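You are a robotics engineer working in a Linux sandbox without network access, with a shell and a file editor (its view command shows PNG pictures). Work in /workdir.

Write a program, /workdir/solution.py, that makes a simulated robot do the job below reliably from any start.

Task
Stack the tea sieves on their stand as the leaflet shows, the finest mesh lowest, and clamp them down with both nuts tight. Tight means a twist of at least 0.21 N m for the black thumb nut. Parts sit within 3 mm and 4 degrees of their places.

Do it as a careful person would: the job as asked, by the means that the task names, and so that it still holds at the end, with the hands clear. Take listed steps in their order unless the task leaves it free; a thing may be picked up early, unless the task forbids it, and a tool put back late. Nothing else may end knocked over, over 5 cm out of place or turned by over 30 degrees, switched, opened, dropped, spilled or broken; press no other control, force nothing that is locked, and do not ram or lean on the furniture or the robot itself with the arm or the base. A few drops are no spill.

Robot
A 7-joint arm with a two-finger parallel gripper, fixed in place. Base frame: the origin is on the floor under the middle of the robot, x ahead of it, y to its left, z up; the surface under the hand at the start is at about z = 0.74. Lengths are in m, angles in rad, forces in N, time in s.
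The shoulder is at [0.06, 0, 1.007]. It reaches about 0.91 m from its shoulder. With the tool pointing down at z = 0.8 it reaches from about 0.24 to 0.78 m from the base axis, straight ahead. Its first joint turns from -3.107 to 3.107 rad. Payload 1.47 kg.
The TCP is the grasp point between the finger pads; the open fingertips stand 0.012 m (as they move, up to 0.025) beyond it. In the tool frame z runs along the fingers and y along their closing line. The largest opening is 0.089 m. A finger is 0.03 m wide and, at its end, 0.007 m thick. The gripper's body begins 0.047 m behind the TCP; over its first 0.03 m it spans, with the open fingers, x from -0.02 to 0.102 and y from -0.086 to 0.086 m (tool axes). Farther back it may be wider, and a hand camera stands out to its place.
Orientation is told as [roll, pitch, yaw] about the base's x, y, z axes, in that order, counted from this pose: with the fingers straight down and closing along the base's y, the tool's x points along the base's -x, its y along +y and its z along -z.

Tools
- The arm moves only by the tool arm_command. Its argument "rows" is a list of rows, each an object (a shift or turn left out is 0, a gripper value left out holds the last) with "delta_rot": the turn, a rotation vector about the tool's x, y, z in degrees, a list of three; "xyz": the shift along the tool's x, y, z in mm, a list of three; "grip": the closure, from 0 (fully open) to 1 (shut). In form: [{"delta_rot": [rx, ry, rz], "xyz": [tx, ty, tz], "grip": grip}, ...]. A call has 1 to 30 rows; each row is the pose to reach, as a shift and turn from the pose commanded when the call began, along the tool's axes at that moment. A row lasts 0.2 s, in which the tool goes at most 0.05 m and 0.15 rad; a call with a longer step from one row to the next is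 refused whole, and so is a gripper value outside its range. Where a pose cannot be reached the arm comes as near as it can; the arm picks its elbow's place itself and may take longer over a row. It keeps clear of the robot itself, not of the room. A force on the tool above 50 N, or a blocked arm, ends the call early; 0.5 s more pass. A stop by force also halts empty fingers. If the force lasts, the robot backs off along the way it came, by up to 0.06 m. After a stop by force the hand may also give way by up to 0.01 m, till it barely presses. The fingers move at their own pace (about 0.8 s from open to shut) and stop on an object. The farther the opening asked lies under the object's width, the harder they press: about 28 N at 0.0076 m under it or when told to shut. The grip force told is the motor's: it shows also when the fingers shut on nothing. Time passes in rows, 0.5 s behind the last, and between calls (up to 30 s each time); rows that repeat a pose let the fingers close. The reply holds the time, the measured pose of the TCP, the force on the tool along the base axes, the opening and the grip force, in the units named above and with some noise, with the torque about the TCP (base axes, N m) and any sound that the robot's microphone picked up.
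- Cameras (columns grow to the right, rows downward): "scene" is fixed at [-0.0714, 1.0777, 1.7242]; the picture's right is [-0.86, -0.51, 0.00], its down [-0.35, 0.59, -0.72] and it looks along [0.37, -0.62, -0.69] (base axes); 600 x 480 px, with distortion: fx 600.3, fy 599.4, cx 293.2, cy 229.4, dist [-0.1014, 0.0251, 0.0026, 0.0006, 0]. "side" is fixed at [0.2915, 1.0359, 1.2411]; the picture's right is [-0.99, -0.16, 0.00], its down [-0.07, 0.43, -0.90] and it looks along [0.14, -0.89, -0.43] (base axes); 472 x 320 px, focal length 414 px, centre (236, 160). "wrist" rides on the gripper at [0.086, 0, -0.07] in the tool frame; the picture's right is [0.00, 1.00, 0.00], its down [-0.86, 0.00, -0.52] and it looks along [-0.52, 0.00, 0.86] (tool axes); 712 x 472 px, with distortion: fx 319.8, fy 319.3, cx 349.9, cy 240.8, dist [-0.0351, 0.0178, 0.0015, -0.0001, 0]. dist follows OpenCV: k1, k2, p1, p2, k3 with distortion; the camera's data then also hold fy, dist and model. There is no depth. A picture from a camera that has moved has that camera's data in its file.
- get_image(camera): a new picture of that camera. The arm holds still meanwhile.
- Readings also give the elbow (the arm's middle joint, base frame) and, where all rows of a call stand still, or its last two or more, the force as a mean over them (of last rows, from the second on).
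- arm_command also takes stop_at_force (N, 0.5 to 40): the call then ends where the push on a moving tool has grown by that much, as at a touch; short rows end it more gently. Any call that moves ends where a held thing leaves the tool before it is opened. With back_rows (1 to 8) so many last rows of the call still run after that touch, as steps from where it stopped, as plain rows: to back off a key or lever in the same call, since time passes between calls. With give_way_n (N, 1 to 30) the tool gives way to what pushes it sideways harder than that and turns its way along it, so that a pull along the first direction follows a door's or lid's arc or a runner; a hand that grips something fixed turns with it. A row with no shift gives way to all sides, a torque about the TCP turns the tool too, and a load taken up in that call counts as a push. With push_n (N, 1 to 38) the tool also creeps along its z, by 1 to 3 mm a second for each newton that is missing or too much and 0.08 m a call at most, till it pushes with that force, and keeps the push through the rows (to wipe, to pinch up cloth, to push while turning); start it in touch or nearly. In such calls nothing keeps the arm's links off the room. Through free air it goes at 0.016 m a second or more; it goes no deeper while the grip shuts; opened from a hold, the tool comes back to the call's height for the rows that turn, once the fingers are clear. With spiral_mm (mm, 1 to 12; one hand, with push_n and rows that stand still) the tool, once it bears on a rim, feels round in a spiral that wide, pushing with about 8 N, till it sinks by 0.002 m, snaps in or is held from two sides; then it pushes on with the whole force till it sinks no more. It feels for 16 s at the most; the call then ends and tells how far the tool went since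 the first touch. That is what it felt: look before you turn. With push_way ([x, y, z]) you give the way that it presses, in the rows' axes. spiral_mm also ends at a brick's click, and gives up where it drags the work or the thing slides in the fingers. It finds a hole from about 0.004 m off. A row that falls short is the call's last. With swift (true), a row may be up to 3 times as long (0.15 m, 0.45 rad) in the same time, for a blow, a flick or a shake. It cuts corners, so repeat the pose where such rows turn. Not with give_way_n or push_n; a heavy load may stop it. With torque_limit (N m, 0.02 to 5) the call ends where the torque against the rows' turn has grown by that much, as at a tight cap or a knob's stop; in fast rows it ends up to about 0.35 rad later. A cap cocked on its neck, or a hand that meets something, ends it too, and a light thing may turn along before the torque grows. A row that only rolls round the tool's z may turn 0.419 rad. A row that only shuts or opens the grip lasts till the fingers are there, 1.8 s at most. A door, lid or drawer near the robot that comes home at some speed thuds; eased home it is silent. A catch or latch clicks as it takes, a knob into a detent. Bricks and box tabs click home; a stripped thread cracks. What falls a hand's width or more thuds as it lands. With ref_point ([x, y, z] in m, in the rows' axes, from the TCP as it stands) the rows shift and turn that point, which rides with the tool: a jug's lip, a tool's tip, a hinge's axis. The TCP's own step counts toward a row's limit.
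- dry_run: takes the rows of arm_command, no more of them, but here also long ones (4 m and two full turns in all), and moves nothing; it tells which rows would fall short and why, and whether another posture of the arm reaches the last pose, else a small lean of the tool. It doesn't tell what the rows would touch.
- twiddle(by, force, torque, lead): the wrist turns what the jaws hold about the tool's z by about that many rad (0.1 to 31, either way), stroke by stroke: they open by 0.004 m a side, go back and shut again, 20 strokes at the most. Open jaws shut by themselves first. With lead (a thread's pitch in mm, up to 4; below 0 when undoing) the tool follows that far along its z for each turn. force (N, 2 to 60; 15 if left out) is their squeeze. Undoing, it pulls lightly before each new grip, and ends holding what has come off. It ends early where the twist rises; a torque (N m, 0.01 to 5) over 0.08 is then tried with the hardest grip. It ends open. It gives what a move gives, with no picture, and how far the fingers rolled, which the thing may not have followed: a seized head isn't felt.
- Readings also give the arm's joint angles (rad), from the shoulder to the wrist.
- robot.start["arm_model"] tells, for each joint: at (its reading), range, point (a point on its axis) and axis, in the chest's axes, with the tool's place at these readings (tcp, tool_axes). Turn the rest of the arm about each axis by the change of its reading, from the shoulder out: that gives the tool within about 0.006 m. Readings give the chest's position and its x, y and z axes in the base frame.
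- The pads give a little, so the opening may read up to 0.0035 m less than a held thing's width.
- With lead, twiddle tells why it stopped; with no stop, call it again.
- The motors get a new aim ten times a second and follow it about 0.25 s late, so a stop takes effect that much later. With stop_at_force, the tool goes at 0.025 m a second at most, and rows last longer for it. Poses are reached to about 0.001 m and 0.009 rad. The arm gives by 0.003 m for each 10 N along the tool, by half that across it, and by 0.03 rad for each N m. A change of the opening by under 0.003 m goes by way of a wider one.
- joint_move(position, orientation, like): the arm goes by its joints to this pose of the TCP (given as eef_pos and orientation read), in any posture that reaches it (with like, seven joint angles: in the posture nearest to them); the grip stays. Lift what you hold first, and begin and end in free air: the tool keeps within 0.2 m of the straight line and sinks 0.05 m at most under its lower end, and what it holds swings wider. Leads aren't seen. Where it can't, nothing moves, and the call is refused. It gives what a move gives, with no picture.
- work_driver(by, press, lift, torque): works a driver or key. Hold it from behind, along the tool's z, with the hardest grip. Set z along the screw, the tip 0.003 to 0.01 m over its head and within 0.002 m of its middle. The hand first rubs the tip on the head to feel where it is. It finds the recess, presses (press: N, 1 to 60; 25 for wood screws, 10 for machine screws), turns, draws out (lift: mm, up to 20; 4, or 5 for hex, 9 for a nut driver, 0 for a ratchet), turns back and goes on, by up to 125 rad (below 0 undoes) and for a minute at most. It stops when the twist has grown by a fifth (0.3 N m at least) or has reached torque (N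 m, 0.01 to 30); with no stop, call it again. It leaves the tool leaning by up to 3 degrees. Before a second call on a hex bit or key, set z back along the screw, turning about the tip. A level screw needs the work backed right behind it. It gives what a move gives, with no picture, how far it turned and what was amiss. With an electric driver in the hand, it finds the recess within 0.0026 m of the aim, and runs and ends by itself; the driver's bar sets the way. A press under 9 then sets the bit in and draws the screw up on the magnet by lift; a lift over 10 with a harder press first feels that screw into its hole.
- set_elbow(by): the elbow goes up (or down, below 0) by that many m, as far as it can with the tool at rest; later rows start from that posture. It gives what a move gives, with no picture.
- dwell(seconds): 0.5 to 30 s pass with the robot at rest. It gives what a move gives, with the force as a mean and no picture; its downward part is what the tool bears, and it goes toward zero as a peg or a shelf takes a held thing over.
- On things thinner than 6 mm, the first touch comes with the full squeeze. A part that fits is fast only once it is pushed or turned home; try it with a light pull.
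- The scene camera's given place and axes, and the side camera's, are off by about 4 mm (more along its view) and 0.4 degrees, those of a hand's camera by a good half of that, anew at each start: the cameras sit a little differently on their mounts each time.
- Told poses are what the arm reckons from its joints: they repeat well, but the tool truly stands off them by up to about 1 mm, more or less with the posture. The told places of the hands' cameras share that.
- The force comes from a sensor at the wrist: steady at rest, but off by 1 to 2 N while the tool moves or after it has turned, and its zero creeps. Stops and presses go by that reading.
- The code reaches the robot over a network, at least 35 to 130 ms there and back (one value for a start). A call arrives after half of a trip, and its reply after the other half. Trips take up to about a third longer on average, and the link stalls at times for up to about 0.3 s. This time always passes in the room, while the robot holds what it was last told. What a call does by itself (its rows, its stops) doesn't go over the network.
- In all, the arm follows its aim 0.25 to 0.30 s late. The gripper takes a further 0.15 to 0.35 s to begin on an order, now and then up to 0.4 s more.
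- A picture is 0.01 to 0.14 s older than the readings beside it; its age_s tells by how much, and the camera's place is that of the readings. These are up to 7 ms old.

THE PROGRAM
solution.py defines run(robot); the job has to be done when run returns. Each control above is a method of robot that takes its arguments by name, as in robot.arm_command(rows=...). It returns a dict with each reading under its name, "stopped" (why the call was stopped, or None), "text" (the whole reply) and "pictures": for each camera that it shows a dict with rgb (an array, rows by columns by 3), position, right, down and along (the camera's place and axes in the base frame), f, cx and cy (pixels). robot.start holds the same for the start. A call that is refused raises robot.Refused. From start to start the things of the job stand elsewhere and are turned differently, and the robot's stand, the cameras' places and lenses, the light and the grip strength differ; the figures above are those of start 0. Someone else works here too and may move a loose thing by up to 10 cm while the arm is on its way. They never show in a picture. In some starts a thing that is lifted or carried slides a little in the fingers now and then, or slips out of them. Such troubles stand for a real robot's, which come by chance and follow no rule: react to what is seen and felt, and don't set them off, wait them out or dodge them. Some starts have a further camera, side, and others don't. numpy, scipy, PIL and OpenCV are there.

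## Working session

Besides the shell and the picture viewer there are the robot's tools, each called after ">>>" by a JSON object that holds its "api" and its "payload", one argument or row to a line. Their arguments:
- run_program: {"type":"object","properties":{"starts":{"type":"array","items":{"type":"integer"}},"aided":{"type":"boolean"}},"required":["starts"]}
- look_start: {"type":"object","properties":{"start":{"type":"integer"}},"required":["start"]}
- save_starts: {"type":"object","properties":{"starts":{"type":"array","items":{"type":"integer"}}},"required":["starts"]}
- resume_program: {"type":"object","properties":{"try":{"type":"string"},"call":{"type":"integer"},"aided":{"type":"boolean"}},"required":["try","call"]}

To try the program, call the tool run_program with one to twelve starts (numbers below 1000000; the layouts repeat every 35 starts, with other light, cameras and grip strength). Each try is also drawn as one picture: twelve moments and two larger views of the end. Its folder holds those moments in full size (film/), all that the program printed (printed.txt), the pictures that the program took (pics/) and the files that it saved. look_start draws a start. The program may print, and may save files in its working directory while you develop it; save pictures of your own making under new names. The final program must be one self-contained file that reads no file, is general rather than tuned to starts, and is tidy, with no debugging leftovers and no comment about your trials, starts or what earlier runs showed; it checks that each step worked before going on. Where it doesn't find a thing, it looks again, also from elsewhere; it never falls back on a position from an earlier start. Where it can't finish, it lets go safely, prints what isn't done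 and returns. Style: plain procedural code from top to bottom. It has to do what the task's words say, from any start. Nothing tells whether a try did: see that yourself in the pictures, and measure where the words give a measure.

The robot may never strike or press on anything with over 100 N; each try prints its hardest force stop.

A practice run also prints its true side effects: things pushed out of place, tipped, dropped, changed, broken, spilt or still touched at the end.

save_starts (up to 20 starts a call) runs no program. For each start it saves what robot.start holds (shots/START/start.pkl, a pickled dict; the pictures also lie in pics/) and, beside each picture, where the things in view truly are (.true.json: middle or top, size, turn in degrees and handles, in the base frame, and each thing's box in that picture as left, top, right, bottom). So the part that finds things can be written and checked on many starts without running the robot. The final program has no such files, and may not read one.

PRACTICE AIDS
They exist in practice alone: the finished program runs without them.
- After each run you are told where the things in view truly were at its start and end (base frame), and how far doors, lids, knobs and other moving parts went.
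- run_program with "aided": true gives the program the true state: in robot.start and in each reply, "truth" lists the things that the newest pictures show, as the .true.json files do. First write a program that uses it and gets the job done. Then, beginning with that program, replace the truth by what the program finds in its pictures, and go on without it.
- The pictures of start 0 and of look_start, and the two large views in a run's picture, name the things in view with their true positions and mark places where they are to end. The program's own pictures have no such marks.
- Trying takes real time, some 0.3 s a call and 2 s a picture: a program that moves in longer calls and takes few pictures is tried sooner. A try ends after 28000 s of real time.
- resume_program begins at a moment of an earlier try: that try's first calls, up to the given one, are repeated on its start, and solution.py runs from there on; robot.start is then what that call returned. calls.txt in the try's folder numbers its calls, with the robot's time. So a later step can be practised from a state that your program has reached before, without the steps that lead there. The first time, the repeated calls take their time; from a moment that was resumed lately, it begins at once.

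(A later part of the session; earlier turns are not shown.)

```bash
cd /workdir && wc -l src/*.py && cat src/a_head.py src/b_move.py src/c_see.py
```

```text
  108 src/a_head.py
  134 src/b_move.py
   93 src/c_see.py
  177 src/d_fit.py
  121 src/e_find.py
  194 src/f_plan.py
  483 src/g_job.py
 1310 total
"""Stack the tea sieves on their stand, finest mesh lowest, and clamp them with both thumb nuts.

A thing is a dict: its kind (which part it is, and how it lies), the middle of its top (place) and
its axes. A station is a pose of the tool as (x, y, z, spin), where spin is the turn of the last
joint; the tool points straight down there, or leans outward just enough to reach. The hand's
heading is the way that its camera's side faces.
"""
import math

import cv2
import numpy as np
from scipy import ndimage
from scipy.spatial import ConvexHull
from scipy.spatial.transform import Rotation

UP = np.array([0.0, 0.0, 1.0])
FLIP = np.diag([1.0, -1.0, -1.0])

# The robot.
SHOULDER = np.array([0.06, 0.0, 1.007])
TOOL_DOWN = np.diag([-1.0, 1.0, -1.0])
UPPER_ARM, FOREARM, WRIST_OFFSET, TOOL_LENGTH = 0.2977, 0.3512, 0.076, 0.247
STRETCH = 0.64              # farthest distance from shoulder to wrist that is used
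SPIN_LIMIT = 2.7            # farthest turn of the last joint that is used
OPENING = 0.089
CAMERA = np.array([0.0857, 0.0, -0.071])
CAMERA_AXES = np.array([[0.0, -0.8558, -0.5173], [1.0, 0.0, 0.0], [0.0, -0.5173, 0.8558]])
FINGER_EDGES = np.array([[(15.75, 51.75, -5.4), (15.75, 51.75, 6.6)], [(15.75, 49.0, 9.18), (15.75, 46.5, 9.1)],
                         [(9.7, 44.4, 9.64), (-8.3, 44.4, 9.64)], [(-14.07, 44.4, 2.6), (-14.07, 44.4, -14.4)],
                         [(15.75, 52.64, -22.4), (15.75, 52.64, -11.4)]]) / 1000
HAND = np.array([(x, y, 0.025) for x in (-0.012, 0.012) for y in (-0.016, 0.016)]
                + [(x, y, -0.047) for x in (-0.033, 0.0, 0.033) for y in (-0.05, -0.017, 0.017, 0.05)]
                + [(0, -0.04, -0.025), (0, 0.04, -0.025), (0, -0.07, -0.05), (0, 0.07, -0.05)]
                + [(0.06, 0, -0.06), (0.08, 0, -0.055), (0.1, -0.01, -0.06), (0.1, 0.01, -0.06)])

# The kit. Heights are counted from the table.
TABLE = 0.74
TABLE_RGB = np.array([0.82, 1.0, 0.89], np.float32)
CUPS = ["pan", "black", "yellow", "green", "blue", "red"]       # the leaflet's order, from below
STEPS = CUPS + ["lid", "bar", "first nut", "second nut", "tightening"]
WALL_RGB = {"black": (0.22, 0.25, 0.24), "yellow": (0.95, 0.79, 0.25), "green": (0.27, 0.5, 0.33),
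            "blue": (0.22, 0.39, 0.61), "red": (0.67, 0.27, 0.25)}
BRASS_RGB = (1.0, 0.92, 0.66)
RIM, LID_RIM, SPIGOT = 0.051, 0.016, 0.006
PLATE, PLATE_TOP, RING_TOP = (0.085, 0.062), 0.014, 0.022
BAR, BAR_THICKNESS, FOOT = (0.08, 0.011), 0.01, 0.0413
ROD, ROD_RADIUS, ROD_TOP, LEAD = 0.066, 0.004, 0.193, 0.00125
EASEL_TOP = 0.27
HEIGHT = {**dict.fromkeys(CUPS, 0.028), "lid": 0.024,
          "bar": 0.028, "bar on its side": 0.022, "bar upside down": 0.01,
          "nut": 0.021, "nut on its side": 0.027, "nut upside down": 0.021}
SEATED_TOP = {**{cup: 0.044 + 0.022 * k for k, cup in enumerate(CUPS)}, "lid": 0.172, "bar": 0.185,
              "nut": ROD_TOP + 0.021}

# How each kind is held: TCP over its top, opening before the grasp, width read when it is held.
HOLD = {**dict.fromkeys(CUPS, (0.006, 0.022, 0.0046)), "lid": (0.0125, 0.04, 0.0196),
        "bar": (0.009, 0.04, 0.022), "bar on its side": (0.008, 0.03, 0.008), "bar upside down": (0.016, 0.04, 0.022),
        "nut": (0.0085, 0.044, 0.0268), "nut on its side": (0.002, 0.046, 0.029), "nut upside down": (0.006, 0.046, 0.0268)}
# Where it is pinched, in its own axes: x, y and the hand's heading. A spare pinch only serves to move it into the open.
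PINCHES = {**dict.fromkeys(CUPS, [(0, y, 0) for y in (-0.0494, 0.0494)]),
           **dict.fromkeys(["lid", "bar", "bar upside down", "nut"], [(0, 0, 0)]),
           "bar on its side": [(x, 0.023, np.pi / 2) for x in (-FOOT, FOOT)],
           "nut on its side": [(0.006, 0, 0)], "nut upside down": [(0.004, 0, 0)]}
SPARE_PINCHES = {**dict.fromkeys(["bar", "bar upside down"], [(x, 0, 0) for x in (-0.07, 0.07)]),
                 "bar on its side": [(x, 0.023, -np.pi / 2) for x in (-FOOT, FOOT)],
                 "nut on its side": [(0.006, 0, np.pi)]}
# How many headings of the hand fit it. The round parts take any.
SYMMETRY = {"bar": 2, "bar on its side": 1, "bar upside down": 2, "nut": 6, "nut on its side": 1, "nut upside down": 6}

TRAVEL = TABLE + 0.32       # the empty hand clears everything at this height
LIFT = 0.042                # a part is carried this high, just over the loose ones
GENTLE = 0.02               # and this far in a row
STAGE = 0.175               # it is raised this far beside the stand
FIRST_TURN = 4 * np.pi / 3  # a nut is started with this turn
FREE_RUN = 30.0             # a nut turns this far, in rad, and is still just clear of the bar
TWISTS = (0.25, 0.5, 0.55)  # N m; the wrist's reading peaks well over the twist that the nut keeps

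state = {}


def unit(vectors):
    return vectors / (np.linalg.norm(vectors, axis=-1, keepdims=True) + 1e-12)


def wrap(angle):
    return (angle + np.pi) % (2 * np.pi) - np.pi


def level(yaw):
    return Rotation.from_euler("z", yaw).as_matrix()


def yaw_of(axes):
    return math.atan2(axes[1, 0], axes[0, 0])


def tilt_of(axes):
    return math.acos(min(1.0, abs(axes[2, 2])))


def part_of(kind):
    return kind.split()[0]


def apart(a, b):
    """The level distance between two places."""
    return np.linalg.norm((np.asarray(a)[..., :2] - np.asarray(b)[..., :2]), axis=-1)


# ---------------------------------------------------------------- moving

def azimuth(places):
    return np.arctan2(places[..., 1], places[..., 0] - SHOULDER[0])


def on_arc(turn, radius, z):
    return np.array([SHOULDER[0] + radius * math.cos(turn), radius * math.sin(turn), z])


def lean_at(places):
    """How far the tool has to lean outward to reach these places."""
    arm = places[..., :3] - SHOULDER
    far, hand = np.linalg.norm(arm, axis=-1), math.hypot(TOOL_LENGTH, WRIST_OFFSET)
    slack = np.arccos(np.clip((far ** 2 + hand ** 2 - STRETCH ** 2) / (2 * far * hand), -1, 1))
    return np.maximum(0, np.arctan2(apart(places, SHOULDER), -arm[..., 2]) - math.atan2(WRIST_OFFSET, TOOL_LENGTH) - slack)


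def attitude(stations):
    angles = np.stack([azimuth(stations), -lean_at(stations), -stations[..., 3]], -1)
    return Rotation.from_euler("ZYZ", angles.reshape(-1, 3)).as_matrix().reshape(*angles.shape, 3) @ FLIP


def pitched(heading, pitch):
    """The tool's axes, pitched from straight down; below 0 the camera's side goes up."""
    return level(heading) @ Rotation.from_euler("y", pitch).as_matrix() @ FLIP


def station(place, heading):
    return np.append(place, wrap(azimuth(place) - heading))


def raised(at, by):
    return at + np.array([0, 0, by, 0])


def posture(place, axes):
    """Joint angles near a pose, with the elbow up."""
    wrist = place - TOOL_LENGTH * axes[:, 2] - SHOULDER
    turn = math.atan2(wrist[1], wrist[0])
    lean = math.atan2(axes[:, 2] @ level(turn)[:, 0], -axes[2, 2])
    out = math.hypot(*wrist[:2]) - WRIST_OFFSET * math.cos(lean)
    high = wrist[2] - WRIST_OFFSET * math.sin(lean)
    a, b, c = UPPER_ARM, FOREARM, min(math.hypot(out, high), STRETCH)
    shoulder = math.atan2(out, high) - math.acos((a * a + c * c - b * b) / (2 * a * c)) - 0.177
    elbow = np.pi + 0.4 - math.acos((a * a + b * b - c * c) / (2 * a * b))
    return [turn, shoulder, 0.0, elbow, 0.0, np.pi - shoulder - elbow - lean, float(wrap(turn - yaw_of(axes)))]


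def note(reply, pose=None):
    """Keep a reply, and the pose that the next rows will count from."""
    state["reply"] = reply
    if pose is None or reply["stopped"]:
        pose = np.array(reply["eef_pos"]), Rotation.from_euler("xyz", reply["orientation"]).as_matrix() @ TOOL_DOWN
    state["place"], state["axes"] = pose
    return not reply["stopped"]


def follow(robot, poses, step=0.048, opening=None, settle=False, **options):
    """Move the tool through poses. False if something stopped it."""
    dense, place, axes = [], state["place"], state["axes"]
    for goal, goal_axes in poses:
        turn = Rotation.from_matrix(axes.T @ goal_axes).as_rotvec()
        count = max(1, math.ceil(np.linalg.norm(goal - place) / step), math.ceil(np.linalg.norm(turn) / 0.145))
        dense += [(place + (goal - place) * k / count, axes @ Rotation.from_rotvec(turn * k / count).as_matrix())
                  for k in range(1, count + 1)]
        place, axes = goal, goal_axes
    dense += dense[-1:] * settle
    for first in range(0, len(dense), 30):
        rows = [dict(xyz=((place - state["place"]) @ state["axes"] * 1000).tolist(),
                     delta_rot=Rotation.from_matrix(state["axes"].T @ axes).as_rotvec(degrees=True).tolist(),
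                     **({} if opening is None else {"grip": 1 - opening / OPENING}))
                for place, axes in dense[first:first + 30]]
        if not note(robot.arm_command(rows=rows, **options), dense[first + len(rows) - 1]):
            return False
    return True


def between(stations):
    """The poses along straight ways from station to station, a row apart."""
    poses = []
    for a, b in zip(stations, stations[1:]):
        turn = abs(b[3] - a[3] - wrap(azimuth(b) - azimuth(a))) + abs(lean_at(b) - lean_at(a))
        count = max(1, math.ceil(np.linalg.norm((b - a)[:3]) / 0.046), math.ceil(turn / 0.12))
        poses += [(at[:3], attitude(at)) for at in np.linspace(a, b, count + 1)[1:]]
    return poses


def here():
    return station(state["place"], yaw_of(state["axes"]))


def shift(robot, by, **options):
    return follow(robot, [(state["place"] + by, state["axes"])], **options)


def touch(robot, depth, force, step):
    """Go down gently, by depth at most (up, if below 0). True if the tool met something."""
    place, axes = state["place"], state["axes"]
    if shift(robot, -UP * depth, step=step, stop_at_force=force):
        return False
    if apart(place, state["place"]) < 0.002:
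        state["place"], state["axes"] = np.array([*place[:2], state["place"][2]]), axes
    return True


def grip(robot, opening):
    note(robot.arm_command(rows=[dict(grip=1 - opening / OPENING)]), (state["place"], state["axes"]))
    return state["reply"]["gripper_width"]


def rise(robot, opening=None):
    """Take the empty hand straight up, clear of everything."""
    if state["place"][2] < TRAVEL - 0.01:
        follow(robot, between([here(), raised(here(), TRAVEL - state["place"][2])]), opening=opening)


def swing(robot, place, axes):
    """Go to a pose high over the table."""
    rise(robot)
    angles = Rotation.from_matrix(axes @ TOOL_DOWN.T).as_euler("xyz")
    try:
        return note(robot.joint_move(position=place.tolist(), orientation=angles.tolist(), like=posture(place, axes)),
                    (place, axes))
    except robot.Refused:
        return follow(robot, between([here(), station(place, yaw_of(axes))]) + [(place, axes)], settle=True)


def visit(robot, goal, opening):
    """Bring the empty hand to a station from above."""
    over = raised(goal, max(0.0, TRAVEL - goal[2]))
    return swing(robot, over[:3], attitude(over)) and follow(robot, between([over, goal]), opening=opening, settle=True)


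# ---------------------------------------------------------------- pictures

def table_colour(rgb):
    """The table's colour in a picture: the commonest greyish green."""
    pixels = cv2.resize(rgb, None, fx=0.125, fy=0.125, interpolation=cv2.INTER_AREA).reshape(-1, 3) + 1
    tints = pixels / pixels[:, 1:2]
    tint = state.get("tint", TABLE_RGB)
    for width in (0.1, 0.07, 0.05, 0.04):
        near = (np.linalg.norm(tints - tint, axis=1) < width) & (pixels[:, 1] > 40)
        if near.mean() < 0.04:
            return tint * np.median(pixels[:, 1])
        tint = np.median(tints[near], axis=0)
    if near.mean() > 0.2:
        state["tint"] = tint
    return tint * np.median(pixels[near, 1])


def make_view(picture, opening):
    """A picture with its colours set against the table's, its camera's true place, and a mask of all but the hand."""
    rgb = picture["rgb"].astype(np.float32)
    axes = Rotation.from_matrix(np.column_stack([picture["right"], picture["down"], picture["along"]])).as_matrix()
    tool_axes = axes @ CAMERA_AXES.T
    gap = opening / 2
    hand = np.array([(0.09 + 8.5 * gap, 0.06), (0.17 + 11 * gap, 0.19), (0.23 + 14 * gap, 0.36),
                     (0.38 + 12 * gap, 0.47), (0.70 + 5 * gap, 0.76)])
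    hand = np.vstack([hand, hand[::-1] * (-1, 1)]) * picture["f"] + (picture["cx"], picture["cy"])
    return dict(picture, img=(rgb * TABLE_RGB / table_colour(rgb)).astype(np.float32), axes=axes,
                position=picture["position"] + tool_axes @ state["mount"],
                tool=(picture["position"] - tool_axes @ CAMERA, tool_axes),
                seen=cv2.fillPoly(np.ones(rgb.shape[:2], np.uint8), [hand.astype(np.int32)], 0))


def look(robot):
    return make_view(robot.get_image(camera="wrist")["pictures"]["wrist"], state["reply"]["gripper_width"])


def project(view, points):
    q = (points - view["position"]) @ view["axes"]
    depth = np.maximum(q[..., 2], 0.01)
    x, y = np.clip(q[..., 0] / depth, -3, 3), np.clip(q[..., 1] / depth, -3, 3)
    k1, k2, p1, p2, k3 = view.get("dist", (0,) * 5)
    r2 = x * x + y * y
    gain = 1 + r2 * (k1 + r2 * (k2 + r2 * k3))
    u = view["f"] * (x * gain + 2 * p1 * x * y + p2 * (r2 + 2 * x * x)) + view["cx"]
    v = view.get("fy", view["f"]) * (y * gain + p1 * (r2 + 2 * y * y) + 2 * p2 * x * y) + view["cy"]
    return np.stack([u, v], -1)


def sample(view, points):
    """The colours at these points of the room, and whether each is in view."""
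    uv = project(view, points).astype(np.float32).reshape(-1, points.shape[-2], 2)
    colours = cv2.remap(view["img"], uv, None, cv2.INTER_LINEAR, borderMode=cv2.BORDER_REPLICATE)
    seen = cv2.remap(view["seen"], uv, None, cv2.INTER_NEAREST)
    return colours.reshape(points.shape), seen.reshape(points.shape[:-1]) > 0


def grid(centre, half, step, z):
    xs, ys = (np.arange(c - half, c + half, step) for c in centre[:2])
    return np.stack(np.meshgrid(xs, ys, [z], indexing="ij"), -1)[:, :, 0]


def mosaic(views, points):
    """The level plane through these points as seen from above, each spot from the nearest camera."""
    image = np.zeros(points.shape, np.float32)
    best = np.full(points.shape[:2], np.inf)
    for view in views:
        colours, seen = sample(view, points)
        distance = np.where(seen, ((points - view["position"]) ** 2).sum(-1), np.inf)
        image[distance < best] = colours[distance < best]
        best = np.minimum(best, distance)
    return image, np.isfinite(best)


def tint_gap(colours, rgb):
    """How far the hue of these colours lies from the given one."""
    tints = colours / (colours.mean(-1, keepdims=True) + 1e-3)
    return np.linalg.norm(tints - np.float32(rgb) / np.mean(rgb), axis=-1)


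def is_table(colours):
    gap = tint_gap(colours, TABLE_RGB)
    return (gap < 0.13) & (gap < tint_gap(colours, (1, 1, 1))) & (colours[..., 1] > 0.3)


def is_grey(colours):
    gap = tint_gap(colours, (1, 1, 1))
    return (gap < 0.16) & (gap < tint_gap(colours, TABLE_RGB))


def is_blue(colours):
    return (colours[..., 2] > 1.15 * colours[..., 1]) & (colours[..., 2] > 1.35 * colours[..., 0])
```

```bash
cd /workdir && cat src/d_fit.py src/e_find.py
```

```text
# ---------------------------------------------------------------- outlines fitted to pictures

BRIGHT, BLUISH, UNGREEN = np.float32([[0.5, 0.2, 0.3], [-0.6, -1.0, 1.6], [1.6, -2.4, 1.0]])
GREEN, BRASS = np.float32([[-0.6, 2.0, -0.3], [1.0, 0.0, -0.5]])


def circle(radius, z, count=72, at=(0.0, 0.0), lobes=0.0):
    """Points of a level outline, counter-clockwise, and the way that it runs at each."""
    angles = (np.arange(count) + 0.5) * 2 * np.pi / count
    radii = radius - lobes * np.cos(6 * angles)
    points = np.column_stack([at[0] + radii * np.cos(angles), at[1] + radii * np.sin(angles), np.full(count, z)])
    return points, unit(np.roll(points, -1, 0) - np.roll(points, 1, 0))


def rectangle(half, z, spacing=0.005):
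    corners = np.array([(x * half[0], y * half[1], z) for x, y in ((1, -1), (1, 1), (-1, 1), (-1, -1))])
    points, ways = [], []
    for a, b in zip(corners, np.roll(corners, -1, 0)):
        count = max(10, int(np.linalg.norm(b - a) / spacing))
        points.append(a + (b - a) * np.linspace(0.12, 0.88, count)[:, None])
        ways.append(np.tile(unit(b - a), (count, 1)))
    return np.vstack(points), np.vstack(ways)


def box(low, high):
    return np.stack(np.meshgrid(*zip(low, high)), -1).reshape(8, 3)


def silhouette(outline, foot, eye):
    """A prism's outline as the eye sees it: its top edge at the back, its foot at the front."""
    points, ways = outline
    points[((eye - points) * np.cross(ways, UP)).sum(1) > 0, 2] = foot
    return points, ways


def contour(bodies, eye, count=60):
    """The outline that convex bodies, each given by its corners, show together."""
    right = unit(np.cross((0.0, 1.0, 0.0), eye))
    frame = np.column_stack([right, unit(np.cross(eye, right)), -unit(eye)])
    sights = [(body - eye) @ frame for body in bodies]
    hulls = [ConvexHull(sight[:, :2] / sight[:, 2:]) for sight in sights]
    points, ways = [], []
    for body, hull in zip(bodies, hulls):
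        ring = np.append(hull.vertices, hull.vertices[0])
        run = np.append(0, np.cumsum(np.linalg.norm(np.diff(hull.points[ring], axis=0), axis=1)))
        stops = (np.arange(count) + 0.5) * run[-1] / count
        flat, spots = (np.column_stack([np.interp(stops, run, c) for c in corners[ring].T]) for corners in (hull.points, body))
        free = np.all([(flat @ other.equations[:, :2].T + other.equations[:, 2]).max(1) > -1e-9 for other in hulls], 0)
        points.append(spots[free])
        ways.append(unit(np.diff(body[ring], axis=0))[np.searchsorted(run, stops) - 1][free])
    return np.vstack(points), np.vstack(ways)


def nut_bodies(kind):
    """A nut's knob and boss as it lies. On its side, the boss points along -x."""
    knob = np.vstack([circle(radius, z, 36, lobes=0.0009)[0] for radius, z in
                      ((0.0132, 0.0), (0.0146, -0.002), (0.0146, -0.009), (0.0122, -0.012))])
    boss = np.vstack([circle(0.0098, z, 24)[0] for z in (-0.011, -0.021)])
    if kind == "nut on its side":
        return [body[:, [2, 0, 1]] + (0.006, 0.0, -0.0135) for body in (knob, boss)]
    return [knob, boss] if kind == "nut" else [body @ FLIP - UP * HEIGHT["nut"] for body in (knob, boss)]


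def past_stack(outline, eye):
    """The part of an outline on the stand that the stack doesn't hide."""
    points, ways = outline
    rays = points[:, None] + (eye - points)[:, None] * np.linspace(0, 1, 60)[:, None]
    hidden = ((apart(rays, np.zeros(2)) < RIM + 0.003) & (rays[..., 2] < state["stack"] - ROD_TOP - 0.004)).any(1)
    if "bar" in state["done"]:
        hidden |= (np.abs(rays) < (0.084, 0.016, 0.022)).all(-1).any(1)
    return points[~hidden], ways[~hidden]


def outlines(kind, eye):
    """What shows of a thing, in its own axes: (colour weights, 1 brighter within / -1 darker / 0 a line, outline)."""
    if kind == "pan":
        return [(BRIGHT, 1, circle(RIM + 0.0004, 0.0))]
    if kind in CUPS:
        return [(BRIGHT, 0, circle(RIM - 0.0002, 0.0))]
    if kind == "lid":
        return [(BRIGHT, 1, silhouette(circle(RIM + 0.0005, -LID_RIM), -LID_RIM - 0.002, eye)),
                (BRIGHT, -1, silhouette(circle(0.0098, -0.001, 36), -0.011, eye))]
    if kind == "nut upside down":
        return [(GREEN, -1, contour(nut_bodies(kind)[:1], eye, 36)), (BRASS, 1, circle(0.01, 0.0, 24)),
                (BRASS, -1, circle(0.0046, 0.0, 12))]
    if part_of(kind) == "nut":
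        return [(GREEN, -1, contour(nut_bodies(kind), eye))]
    if kind == "bar on its side":
        feet = [contour([box((x - 0.004, 0.005, -0.022), (x + 0.004, 0.023, 0.0))], eye, 72) for x in (-FOOT, FOOT)]
        return [(BRIGHT, 1, rectangle((BAR[0], BAR_THICKNESS / 2), 0.0))] + [
            (GREEN, -1, (points[points[:, 1] > 0.013], ways[points[:, 1] > 0.013])) for points, ways in feet]
    if kind == "bar upside down":
        return outlines("bar", eye) + [
            (BRIGHT, -1, contour([box((x - 0.004, -BAR[1], 0.0), (x + 0.004, BAR[1], 0.018))], eye, 36)) for x in (-FOOT, FOOT)]
    if kind == "bar":
        return [(BRIGHT, 1, rectangle(BAR, 0.0))] + [(BRIGHT, -1, circle(0.0048, 0.0, 12, (x, 0.0))) for x in (-ROD, ROD)]
    if kind == "fingers":
        return [(BRIGHT, -1, (np.linspace(a, b, 8) * (1, side, 1), np.tile(unit(b - a) * (side, 1, side), (8, 1))))
                for a, b in FINGER_EDGES for side in (-1, 1)]
    found = [(BLUISH, 1, past_stack(silhouette(rectangle(PLATE, PLATE_TOP - ROD_TOP, 0.008), -ROD_TOP, eye), eye))]
    for rod in {-1, 1} - set(state["nuts"]):
        top = np.array([rod * ROD, 0, 0])
        found.append((BRIGHT, 1, circle(ROD_RADIUS - 0.0009, 0.0, 16, top)))
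        if "bar" in state["done"]:
            points, ways = rectangle(BAR, SEATED_TOP["bar"] - ROD_TOP, 0.003)
            end = rod * points[:, 0] > RIM + 0.005
            found.append((UNGREEN, 1, (points[end], ways[end])))
            continue
        for side in (-1, 1):
            points = top + side * ROD_RADIUS * unit(np.cross(eye - top, UP)) - UP * np.linspace(0.002, 0.014, 8)[:, None]
            found.append((UNGREEN, 1, (points, np.tile(-side * UP, (8, 1)))))
    return [entry for entry in found if len(entry[2][0])]


def shifted(place, axes, change):
    return place + axes @ change[:3], axes @ Rotation.from_rotvec(change[3:]).as_matrix()


def scan(view, kind, place, axes, spread, reach):
    """How plainly an outline shows at each step across it, and by how many steps each unknown moves it."""
    eye = (view["position"] - place) @ axes
    steps = np.arange(-reach - 15, reach + 16)
    nudged = [shifted(place, axes, change) for change in np.diag(spread) * 0.01]
    answers, slopes = [], []
    for weights, sign, (points, ways) in outlines(kind, eye):
        uv = project(view, place + points @ axes.T)
        along = unit(project(view, place + (points + 1e-4 * ways) @ axes.T) - uv)
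        across = along[:, ::-1] * (-1, 1)
        size = np.maximum(0.3, 0.0002 * view["f"] / np.linalg.norm(points - eye, axis=1))[:, None]
        line = uv[:, None] + (across * size)[:, None] * steps[:, None]
        profile = sum(cv2.remap(view["img"], (line + (k * along * size)[:, None]).astype(np.float32), None,
                                cv2.INTER_LINEAR, borderMode=cv2.BORDER_REPLICATE) @ weights for k in (-4, 0, 4)) / 3
        if sign:
            answer = -sign * 7.5 * ndimage.gaussian_filter1d(profile, 3, order=1)
        else:
            answer = -50 * ndimage.gaussian_filter1d(profile, 5, order=2)
        slope = np.column_stack([((project(view, a + points @ b.T) - uv) * across / size).sum(1) / 0.01 for a, b in nudged])
        seen = cv2.remap(view["seen"], uv[None].astype(np.float32), None, cv2.INTER_NEAREST)[0] > 0
        answers.append(answer[seen, 15:-15])
        slopes.append(slope[seen])
    return np.vstack(answers), np.vstack(slopes)


def fit(views, thing, spread):
    """Move a thing till its outline lies on the pictures; share then tells how much of the outline was found.

    spread tells how far it may be off, along and about its own axes.
    """
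    spread, total = np.array(spread, float), np.zeros(6)
    for reach in (70, 25, 12, 10):
        pose = shifted(thing["place"], thing["axes"], total * spread)
        answer, slope = map(np.vstack, zip(*[scan(view, thing["kind"], *pose, spread, reach) for view in views]))
        rows = np.arange(len(answer))
        if len(rows) < 20:
            return dict(thing, share=0.0)
        if reach > 20:
            plain = ndimage.gaussian_filter1d(np.tanh(np.maximum(answer, 0) / 0.3), reach / 20)
            plain[:, [0, -1]] = 0
            tries = np.random.default_rng(0).normal(size=(3000, 6)) * (spread > 0) * reach / 70
            tries *= np.linspace(0, 1, len(tries))[:, None] ** 0.3
            at = np.clip(np.rint(tries @ slope.T).astype(int) + reach, 0, 2 * reach)
            total += tries[plain[rows, at].mean(1).argmax()]
            continue
        top = answer[:, 1:-1].argmax(1) + 1
        before, peak, after = (answer[rows, top + k] for k in (-1, 0, 1))
        good = (peak > 0.08) & (peak >= before) & (peak >= after)
        offset = top - reach + np.clip(0.5 * (before - after) / np.minimum(before - 2 * peak + after, -1e-9), -1, 1)
        step = np.zeros(6)
        for width in (6, 4, 3, 2, 2, 2):
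            weight = good / (1 + ((offset - slope @ step) / width) ** 2)
            step = np.linalg.solve(slope.T @ (slope * weight[:, None]) + 10 * np.eye(6),
                                   slope.T @ (offset * weight) - 10 * total)
        total += step
    place, axes = shifted(thing["place"], thing["axes"], total * spread)
    return dict(thing, place=place, axes=axes, share=np.mean(good & (np.abs(offset - slope @ step) < 3.5)))


# ---------------------------------------------------------------- finding things

def band(inner, outer, step, half=(0.0, 0.0), yaw=0.0):
    """A stencil of the spots that lie between two distances from a point, or from a turned rectangle."""
    count = int((np.hypot(*half) + outer) / step) + 1
    spots = np.stack(np.meshgrid(*[np.arange(-count, count + 1) * step] * 2, indexing="ij"), -1)
    beyond = np.abs(spots @ level(yaw)[:2, :2]) - half
    distance = np.linalg.norm(np.maximum(beyond, 0), axis=-1) + np.minimum(beyond.max(-1), 0)
    stencil = ((distance >= inner) & (distance <= outer)).astype(np.float32)
    return stencil / stencil.sum()


def mean_over(image, stencil):
    return cv2.filter2D(image.astype(np.float32), -1, stencil, borderType=cv2.BORDER_CONSTANT)


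def peaks(score, least, apart):
    found = np.argwhere((score > least) & (score == ndimage.maximum_filter(score, apart)))
    return sorted(map(tuple, found), key=lambda at: -score[at])


def oblongs(inside, outside, half, step, least):
    """Where a rectangle of one colour lies on another: the best spots with their turns."""
    yaws = np.arange(0, np.pi, np.pi / 30)
    scores = np.array([mean_over(inside, band(-1, -0.001, step, half, yaw))
                       + mean_over(outside, band(0.003, 0.012, step, half, yaw)) for yaw in yaws])
    return [(at, yaws[scores[:, at[0], at[1]].argmax()]) for at in peaks(scores.max(0), least, 41)]


def nearest_view(views, place, radius):
    """The picture that shows a thing best."""
    around = place + circle(radius, 0.0, 24)[0]
    return max(views, key=lambda view: sample(view, around)[1].mean() - np.linalg.norm(view["position"] - place))


def cup_name(views, thing):
    """Which sieve a cup is, by the colour of its inner wall where the pictures show most of it."""
    points = np.vstack([circle(RIM - 0.001, z)[0] for z in (-0.009, -0.013, -0.017)])
    colours, widths = [], []
    for view in views:
        sight = points - (view["position"] - thing["place"]) @ thing["axes"]
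        colour, seen = sample(view, thing["place"] + points @ thing["axes"].T)
        colours.append(colour)
        widths.append(seen * (sight * points)[:, :2].sum(1) / (sight ** 2).sum(1))
    colours = np.vstack(colours)[np.argsort(-np.concatenate(widths))[:70]]
    colour = np.median(colours[np.argsort(-tint_gap(colours, (1, 1, 1)))[:30]], axis=0)
    if tint_gap(colour, (1, 1, 1)) < 0.26:
        return "pan" if np.percentile(colours.mean(1), 25) > 0.5 else "black"
    return min(WALL_RGB, key=lambda name: tint_gap(colour, WALL_RGB[name]))


def refine(view, thing, off=0.005):
    """Fit a thing that lies flat on the table, whichever way up, or else one that leans on something."""
    part = part_of(thing["kind"])
    turn = {"bar": 0.08, "nut": 0.4}.get(part, 0)
    lies = [(part, 0.0)]
    if turn:
        sides = np.arange(0, 2 * np.pi, np.pi if part == "bar" else np.pi / 4)
        lies = [(part + " upside down", 0.0)] + lies + [(part + " on its side", yaw) for yaw in sides]
    sight, flats = thing["place"] - view["position"], []
    for kind, yaw in lies:
        place = thing["place"] + sight * (TABLE + HEIGHT[kind] - thing["place"][2]) / sight[2]
        flats.append(fit([view], dict(kind=kind, place=place, axes=level(yaw_of(thing["axes"]) + yaw)), (off, off, 0, 0, 0, turn)))
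        if flats[-1]["share"] > 0.75 and not kind.endswith("side"):
            return flats[-1]
    flat = max(flats, key=lambda found: found["share"])
    if flat["share"] > 0.75 or part == "nut":
        return flat
    leaning = fit([view], thing, (off, off, 0.006, 0.12, 0.12, turn))
    return leaning if leaning["share"] > flat["share"] + 0.15 else flat


def find_parts(views, centre, half, step=0.002):
    """All loose parts that these pictures show around a spot, the plainest first."""
    points = grid(centre, half, step, TABLE + 0.025)
    image, seen = mosaic(views, points)
    soft = cv2.GaussianBlur(image, (0, 0), 0.7)
    table, grey, light = is_table(soft) & seen, is_grey(soft) & seen, soft @ BRIGHT
    steel = grey & (light > 0.85)
    nutty = (grey & ~steel) | (seen & (tint_gap(soft, BRASS_RGB) < 0.25))

    line = np.clip((light - cv2.GaussianBlur(light, (0, 0), 2.5)) * 5, 0, 1) * seen
    around = mean_over(table, band(0.056, 0.066, step))
    cups = mean_over(seen & ~table, band(0.044, 0.051, step)) + around + mean_over(line, band(0.049, 0.0525, step))
    knobs = mean_over(light, band(0, 0.007, step)) / (mean_over(light, band(0.016, 0.03, step)) + 0.01)
    lids = (mean_over(steel, band(0.016, 0.042, step)) + around / 2 - knobs / 2) * (knobs < 0.6)
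    nuts = mean_over(nutty, band(0, 0.013, step)) + mean_over(table, band(0.021, 0.03, step))
    guesses = [("lid", at, 0.0) for at in peaks(lids * (around > 0.2), 0.8, 31)]
    guesses += [("black", at, 0.0) for at in peaks(cups * (around > 0.3), 1.4, 31)]
    guesses += [("bar", at, yaw) for half, least in ((BAR, 1.3), ((BAR[0], BAR_THICKNESS / 2), 1.65))
                for at, yaw in oblongs(steel, table, half, step, least)]
    guesses += [("nut", at, 0.0) for at in peaks(nuts, 1.45, 13)]

    found = []
    for kind, at, yaw in guesses:
        if apart(points[at], SHOULDER) > 0.85 or apart(points[at], state["stand"]["place"]) < 0.05:
            continue
        if any(apart(points[at], t["place"]) < 0.025 for t in found):
            continue
        view = nearest_view(views, points[at], 0.02 if kind == "nut" else 0.06)
        thing = refine(view, dict(kind=kind, place=points[at], axes=level(yaw)))
        if kind in CUPS:
            thing = refine(view, dict(thing, kind=cup_name(views, thing)))
        if thing["share"] > (0.66 if thing["kind"].endswith("side") else 0.56) and all(apart(thing["place"], t["place"]) > 0.025 for t in found):
            found.append(thing)
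    return sorted(found, key=lambda thing: -thing["share"])


def find_stand(views, centre, half, step=0.004):
    """The stand, by its blue plate. Its place lies midway between the tops of its rods."""
    points = grid(centre, half, step, TABLE + PLATE_TOP)
    image, seen = mosaic(views, points)
    blue, table = is_blue(image) & seen, is_table(image) & seen
    for at, yaw in oblongs(2.0 * blue + 0.7 * (seen & ~blue & ~table), table, PLATE, step, 1.6)[:3]:
        stand = dict(kind="stand", place=points[at] + UP * (ROD_TOP - PLATE_TOP), axes=level(yaw))
        stand = fit([nearest_view(views, points[at], 0.08)], stand, (0.006, 0.006, 0, 0, 0, 0.08))
        if stand["share"] > 0.45:
            return stand
    return None
```

```bash
cd /workdir && cat src/f_plan.py
```

```text
# ---------------------------------------------------------------- planning

MAP_STEP = 0.005
MAP = grid((0.3, 0.0), 0.9, MAP_STEP, TABLE)


def cells(points):
    index = np.clip(np.rint((points[..., :2] - MAP[0, 0, :2]) / MAP_STEP).astype(int), 0, len(MAP) - 1)
    return index[..., 0], index[..., 1]


def widen(image, by):
    size = 2 * round(by / MAP_STEP) + 1
    return cv2.dilate(image.astype(np.float32), cv2.getStructuringElement(cv2.MORPH_ELLIPSE, (size, size)))


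def footprint(thing):
    part = part_of(thing["kind"])
    if part in ("bar", "stand"):
        local = np.abs((MAP - thing["place"]) @ level(yaw_of(thing["axes"])))
        return (local[..., :2] < (BAR if part == "bar" else PLATE)).all(-1)
    return apart(MAP, thing["place"]) < (0.016 if part == "nut" else RIM)


def hull(points):
    corners = cv2.convexHull(np.int32((points[:, 1::-1] - MAP[0, 0, 1::-1]) / MAP_STEP))
    return cv2.fillConvexPoly(np.zeros(MAP.shape[:2], np.uint8), corners, 1) > 0


def map_room(views):
    """Note where the table is, and what stands on it that isn't part of the job."""
    table, floor = np.zeros((2, *MAP.shape[:2]), bool)
    for view in views:
        colours, seen = sample(view, MAP)
        table |= seen & is_table(colours)
        floor |= seen & (colours[..., 0] > 1.15 * colours[..., 1])
    patches = ndimage.label(ndimage.binary_opening(table, iterations=2))[0]
    top = MAP[patches == 1 + np.bincount(patches.ravel())[1:].argmax()]
    known = widen(np.any([footprint(thing) for thing in [state["stand"], *state["parts"]]], 0), 0.005) > 0
    other = hull(np.vstack([top, SHOULDER + 3 * (top - SHOULDER)])) & ~table & ~floor & ~known
    state["room"] = EASEL_TOP * ndimage.binary_opening(other, iterations=4) + 0.5 * (apart(MAP, np.zeros(2)) < 0.14)
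    state["off table"] = widen(~hull(top), 0.04) > 0


def heights(without):
    """How high everything stands, leaving out one thing: with a narrow margin around it, and with a wide one."""
    stand = state["stand"]
    layers = [state["room"], footprint(stand) * PLATE_TOP, (apart(MAP, stand["place"]) < RIM + 0.002) * state["stack"]]
    layers += [(apart(MAP, seat_of("nut", rod)) < (0.016 if "bar" in state["done"] else 0.006)) * ROD_TOP for rod in (-1, 1)]
    layers += [footprint(thing) * (thing["place"][2] - TABLE) for thing in state["parts"] if thing is not without]
    return [widen(np.max(layers, 0), margin) for margin in (0.01, 0.035)]


def underside(held):
    """Points on the underside of a held part, in the tool's axes."""
    part, depth = part_of(held["kind"]), -HEIGHT[held["kind"]]
    if part == "bar":
        points = np.linspace((-BAR[0], 0, depth), (BAR[0], 0, depth), 8)
    else:
        points = circle(0.01 if part == "nut" else RIM, depth, 14)[0]
    return held["place"] + points @ held["axes"].T


def hazard(stations, points, maps):
    """What it costs to be at these stations with these points of the tool: 100 or more where it can't be."""
    spots = stations[..., None, :3] + points @ np.swapaxes(attitude(stations), -1, -2)
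    at = cells(spots)
    hit, near = (spots[..., 2] - TABLE < height[at] for height in maps)
    barred = hit.any(-1) | (apart(stations, np.zeros(2)) < 0.25) | (np.abs(stations[..., 3]) > SPIN_LIMIT)
    return 100 * barred + 100 * hit.mean(-1) + 1.5 * near.any(-1) + 10 * near.mean(-1)


def seat_of(kind, rod=0):
    """Where the middle of a part's top belongs; for a nut, where it starts on its rod."""
    stand = state["stand"]
    return np.array([*(stand["place"] + rod * ROD * stand["axes"][:, 0])[:2], TABLE + SEATED_TOP[kind]])


def catch_of(kind):
    """How far over its seat a part stops if it misses."""
    return {"bar": ROD_TOP + BAR_THICKNESS - SEATED_TOP["bar"], "nut": 0.0}.get(kind, SPIGOT)


def is_on_stack(thing):
    return part_of(thing["kind"]) != "nut" and apart(thing["place"], state["stand"]["place"]) < 0.025


def as_held(kind, pinch):
    """A part in the tool's axes."""
    axes = FLIP @ level(-pinch[2])
    return dict(kind=kind, place=-axes @ (*pinch[:2], HOLD[kind][0]), axes=axes)


def grasp_of(thing, heading, pinch):
    """The station for a grasp, at the heading nearest to the given one that suits the thing."""
    count = SYMMETRY.get(thing["kind"])
    if count:
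        heading += wrap(count * (yaw_of(thing["axes"]) + pinch[2] - heading)) / count
    across, depth = level(heading - pinch[2]) @ (*pinch[:2], 0), HOLD[thing["kind"]][0] + 0.009
    pads = thing["place"] + across - UP * (across @ thing["axes"][:, 2] + 0.009)
    at = station(pads + UP * depth, heading)
    at[:3] = pads - attitude(at)[:, 2] * depth
    return at


def hover_of(grasp):
    return raised(grasp, 0.06) - np.append(0.02 * attitude(grasp)[:, 0], 0)


def ways_to_seat(held, rod, maps):
    """The ways to bring a part over its seat, each by a low station beside the stand where its carry ends."""
    kind, offset, stand = held["kind"], held["place"], state["stand"]
    seat = seat_of(kind, rod) + UP * (catch_of(kind) + 0.016 + offset[2])
    ways = []
    for heading in [azimuth(seat) + 1.6] if kind == "nut" else yaw_of(stand["axes"]) + np.array([0, np.pi]):
        across = offset[1] * level(heading)[:, 1]
        over = station(seat + across, heading)
        for out in [unit(across)] if kind in CUPS else [stand["axes"][:, 1], -stand["axes"][:, 1]]:
            end = station(np.array([*(seat + out * STAGE)[:2], TABLE + HEIGHT[kind] + LIFT + offset[2]]), heading)
            cost = 0.1 * hazard(end, np.vstack([HAND, underside(held)]), maps) + 10 * (abs(over[3]) > SPIN_LIMIT)
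            cost += 20 * (lean_at(raised(end, over[2] - end[2])) + lean_at(over))
            ways.append(dict(heading=heading, end=end, over=over, cost=cost))
    return ways


def ways_to_open_table(held, maps):
    """The ways to bring a part to where the hand has room to lie down sideways and turn it over."""
    room = np.array([(x, y, 0) for x in np.arange(-0.38, 0.26, 0.02) for y in np.arange(-0.14, 0.15, 0.02)])
    middle = apart(room, np.zeros(2)) < 0.13
    ways = []
    for turn in np.arange(-2.0, 2.0, 0.1):
        for radius, spin in [(radius, spin) for radius in (0.44, 0.5, 0.56) for spin in (-np.pi / 2, np.pi / 2)]:
            end = np.append(on_arc(turn, radius, TABLE + HEIGHT[held["kind"]] + LIFT + held["place"][2]), spin)
            at = cells(end[:3] + room @ level(turn - spin).T)
            hit, near = (height[at] > np.where(middle, 0, 0.03) for height in maps)
            cost = 5 * hit.any() + 50 * hit.mean() + 5 * near.mean() + 20 * state["off table"][at][middle].mean()
            ways.append(dict(heading=turn - spin, end=end, over=None, cost=cost + 3 * abs(radius - 0.5)))
    return ways


def length_of(steps):
    return np.linalg.norm(steps * (1, 1, 1, 0.12), axis=-1)


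def best_route(start, end, points, maps):
    """The cheapest low way between two stations that bends twice at most, and its cost."""
    random = np.random.default_rng(0)
    best = np.linspace(start, end, 4)
    for scatter in (0.2, 0.08, 0.03):
        routes = np.tile(best, (150, 1, 1))
        routes[:, 1:3] += (random.normal(size=(150, 2, 4)) + random.normal(size=(150, 1, 4))) * (1, 1, 0, 5) \
            * np.linspace(0, scatter, 150)[:, None, None]
        legs = np.diff(routes, axis=1)
        stations = routes[:, :3, None] + legs[:, :, None] * np.linspace(0.1, 1, 10)[:, None]
        below = stations[..., None, :3] + points[len(HAND):] @ np.swapaxes(attitude(stations), -1, -2)
        rate = 1 + hazard(stations, points, maps) + 5 * lean_at(stations)
        rate += (3 * (maps[0][cells(below)] > 0) + 2 * state["off table"][cells(below)]).mean(-1)
        costs = (rate.mean(-1) * length_of(legs)).sum(-1)
        best = routes[costs.argmin()]
    return best, costs.min()


def best_plan(thing, pinches, rod, to_seat):
    """The grasp and the way to carry a part that keep farthest from everything. None if there is no room."""
    kind, maps, count = thing["kind"], heights(thing), SYMMETRY.get(thing["kind"], 24)
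    options = []
    for pinch in pinches:
        held = as_held(kind, pinch)
        ways = ways_to_seat(held, rod, maps) if to_seat else ways_to_open_table(held, maps)
        for heading in yaw_of(state["stand"]["axes"]) + np.arange(count) * 2 * np.pi / count:
            grasp = grasp_of(thing, heading, pinch)
            cost = 0.1 * (hazard(grasp, HAND, maps) + hazard(hover_of(grasp), HAND, maps))
            cost += lean_at(grasp) * (3 + 10 * abs(math.cos(grasp[3]))) - 30 * (grasp[2] - thing["place"][2] - HOLD[kind][0])
            options += [dict(way, kind=kind, rod=rod, pinch=pinch, held=held, grasp=grasp, route=None, cost=cost + way["cost"])
                        for way in ways]
    if is_on_stack(thing):
        return min((plan for plan in options if to_seat and plan["cost"] < 10),
                   key=lambda plan: plan["cost"] + 20 * length_of(plan["over"] - plan["grasp"]), default=None)
    plans = []
    for plan in sorted(options, key=lambda plan: plan["cost"] + length_of(plan["end"] - plan["grasp"]))[:40]:
        hope = plan["cost"] + 1.5 * length_of(plan["end"] - plan["grasp"]) + 0.2
        if len(plans) >= 4 and min(other["cost"] for other in plans) < hope:
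            break
        route, cost = best_route(raised(plan["grasp"], LIFT), plan["end"], np.vstack([HAND, underside(plan["held"])]), maps)
        plans.append(dict(plan, route=route, cost=plan["cost"] + cost))
    return min((plan for plan in plans if plan["cost"] < 9), key=lambda plan: plan["cost"], default=None)


def make_plan(thing, rod):
    """An upright part goes to its seat. One that has toppled, or is hard to get at, goes to the open table first."""
    kind = thing["kind"]
    return (best_plan(thing, PINCHES[kind], rod, kind == part_of(kind))
            or best_plan(thing, SPARE_PINCHES.get(kind, []), rod, False))
```

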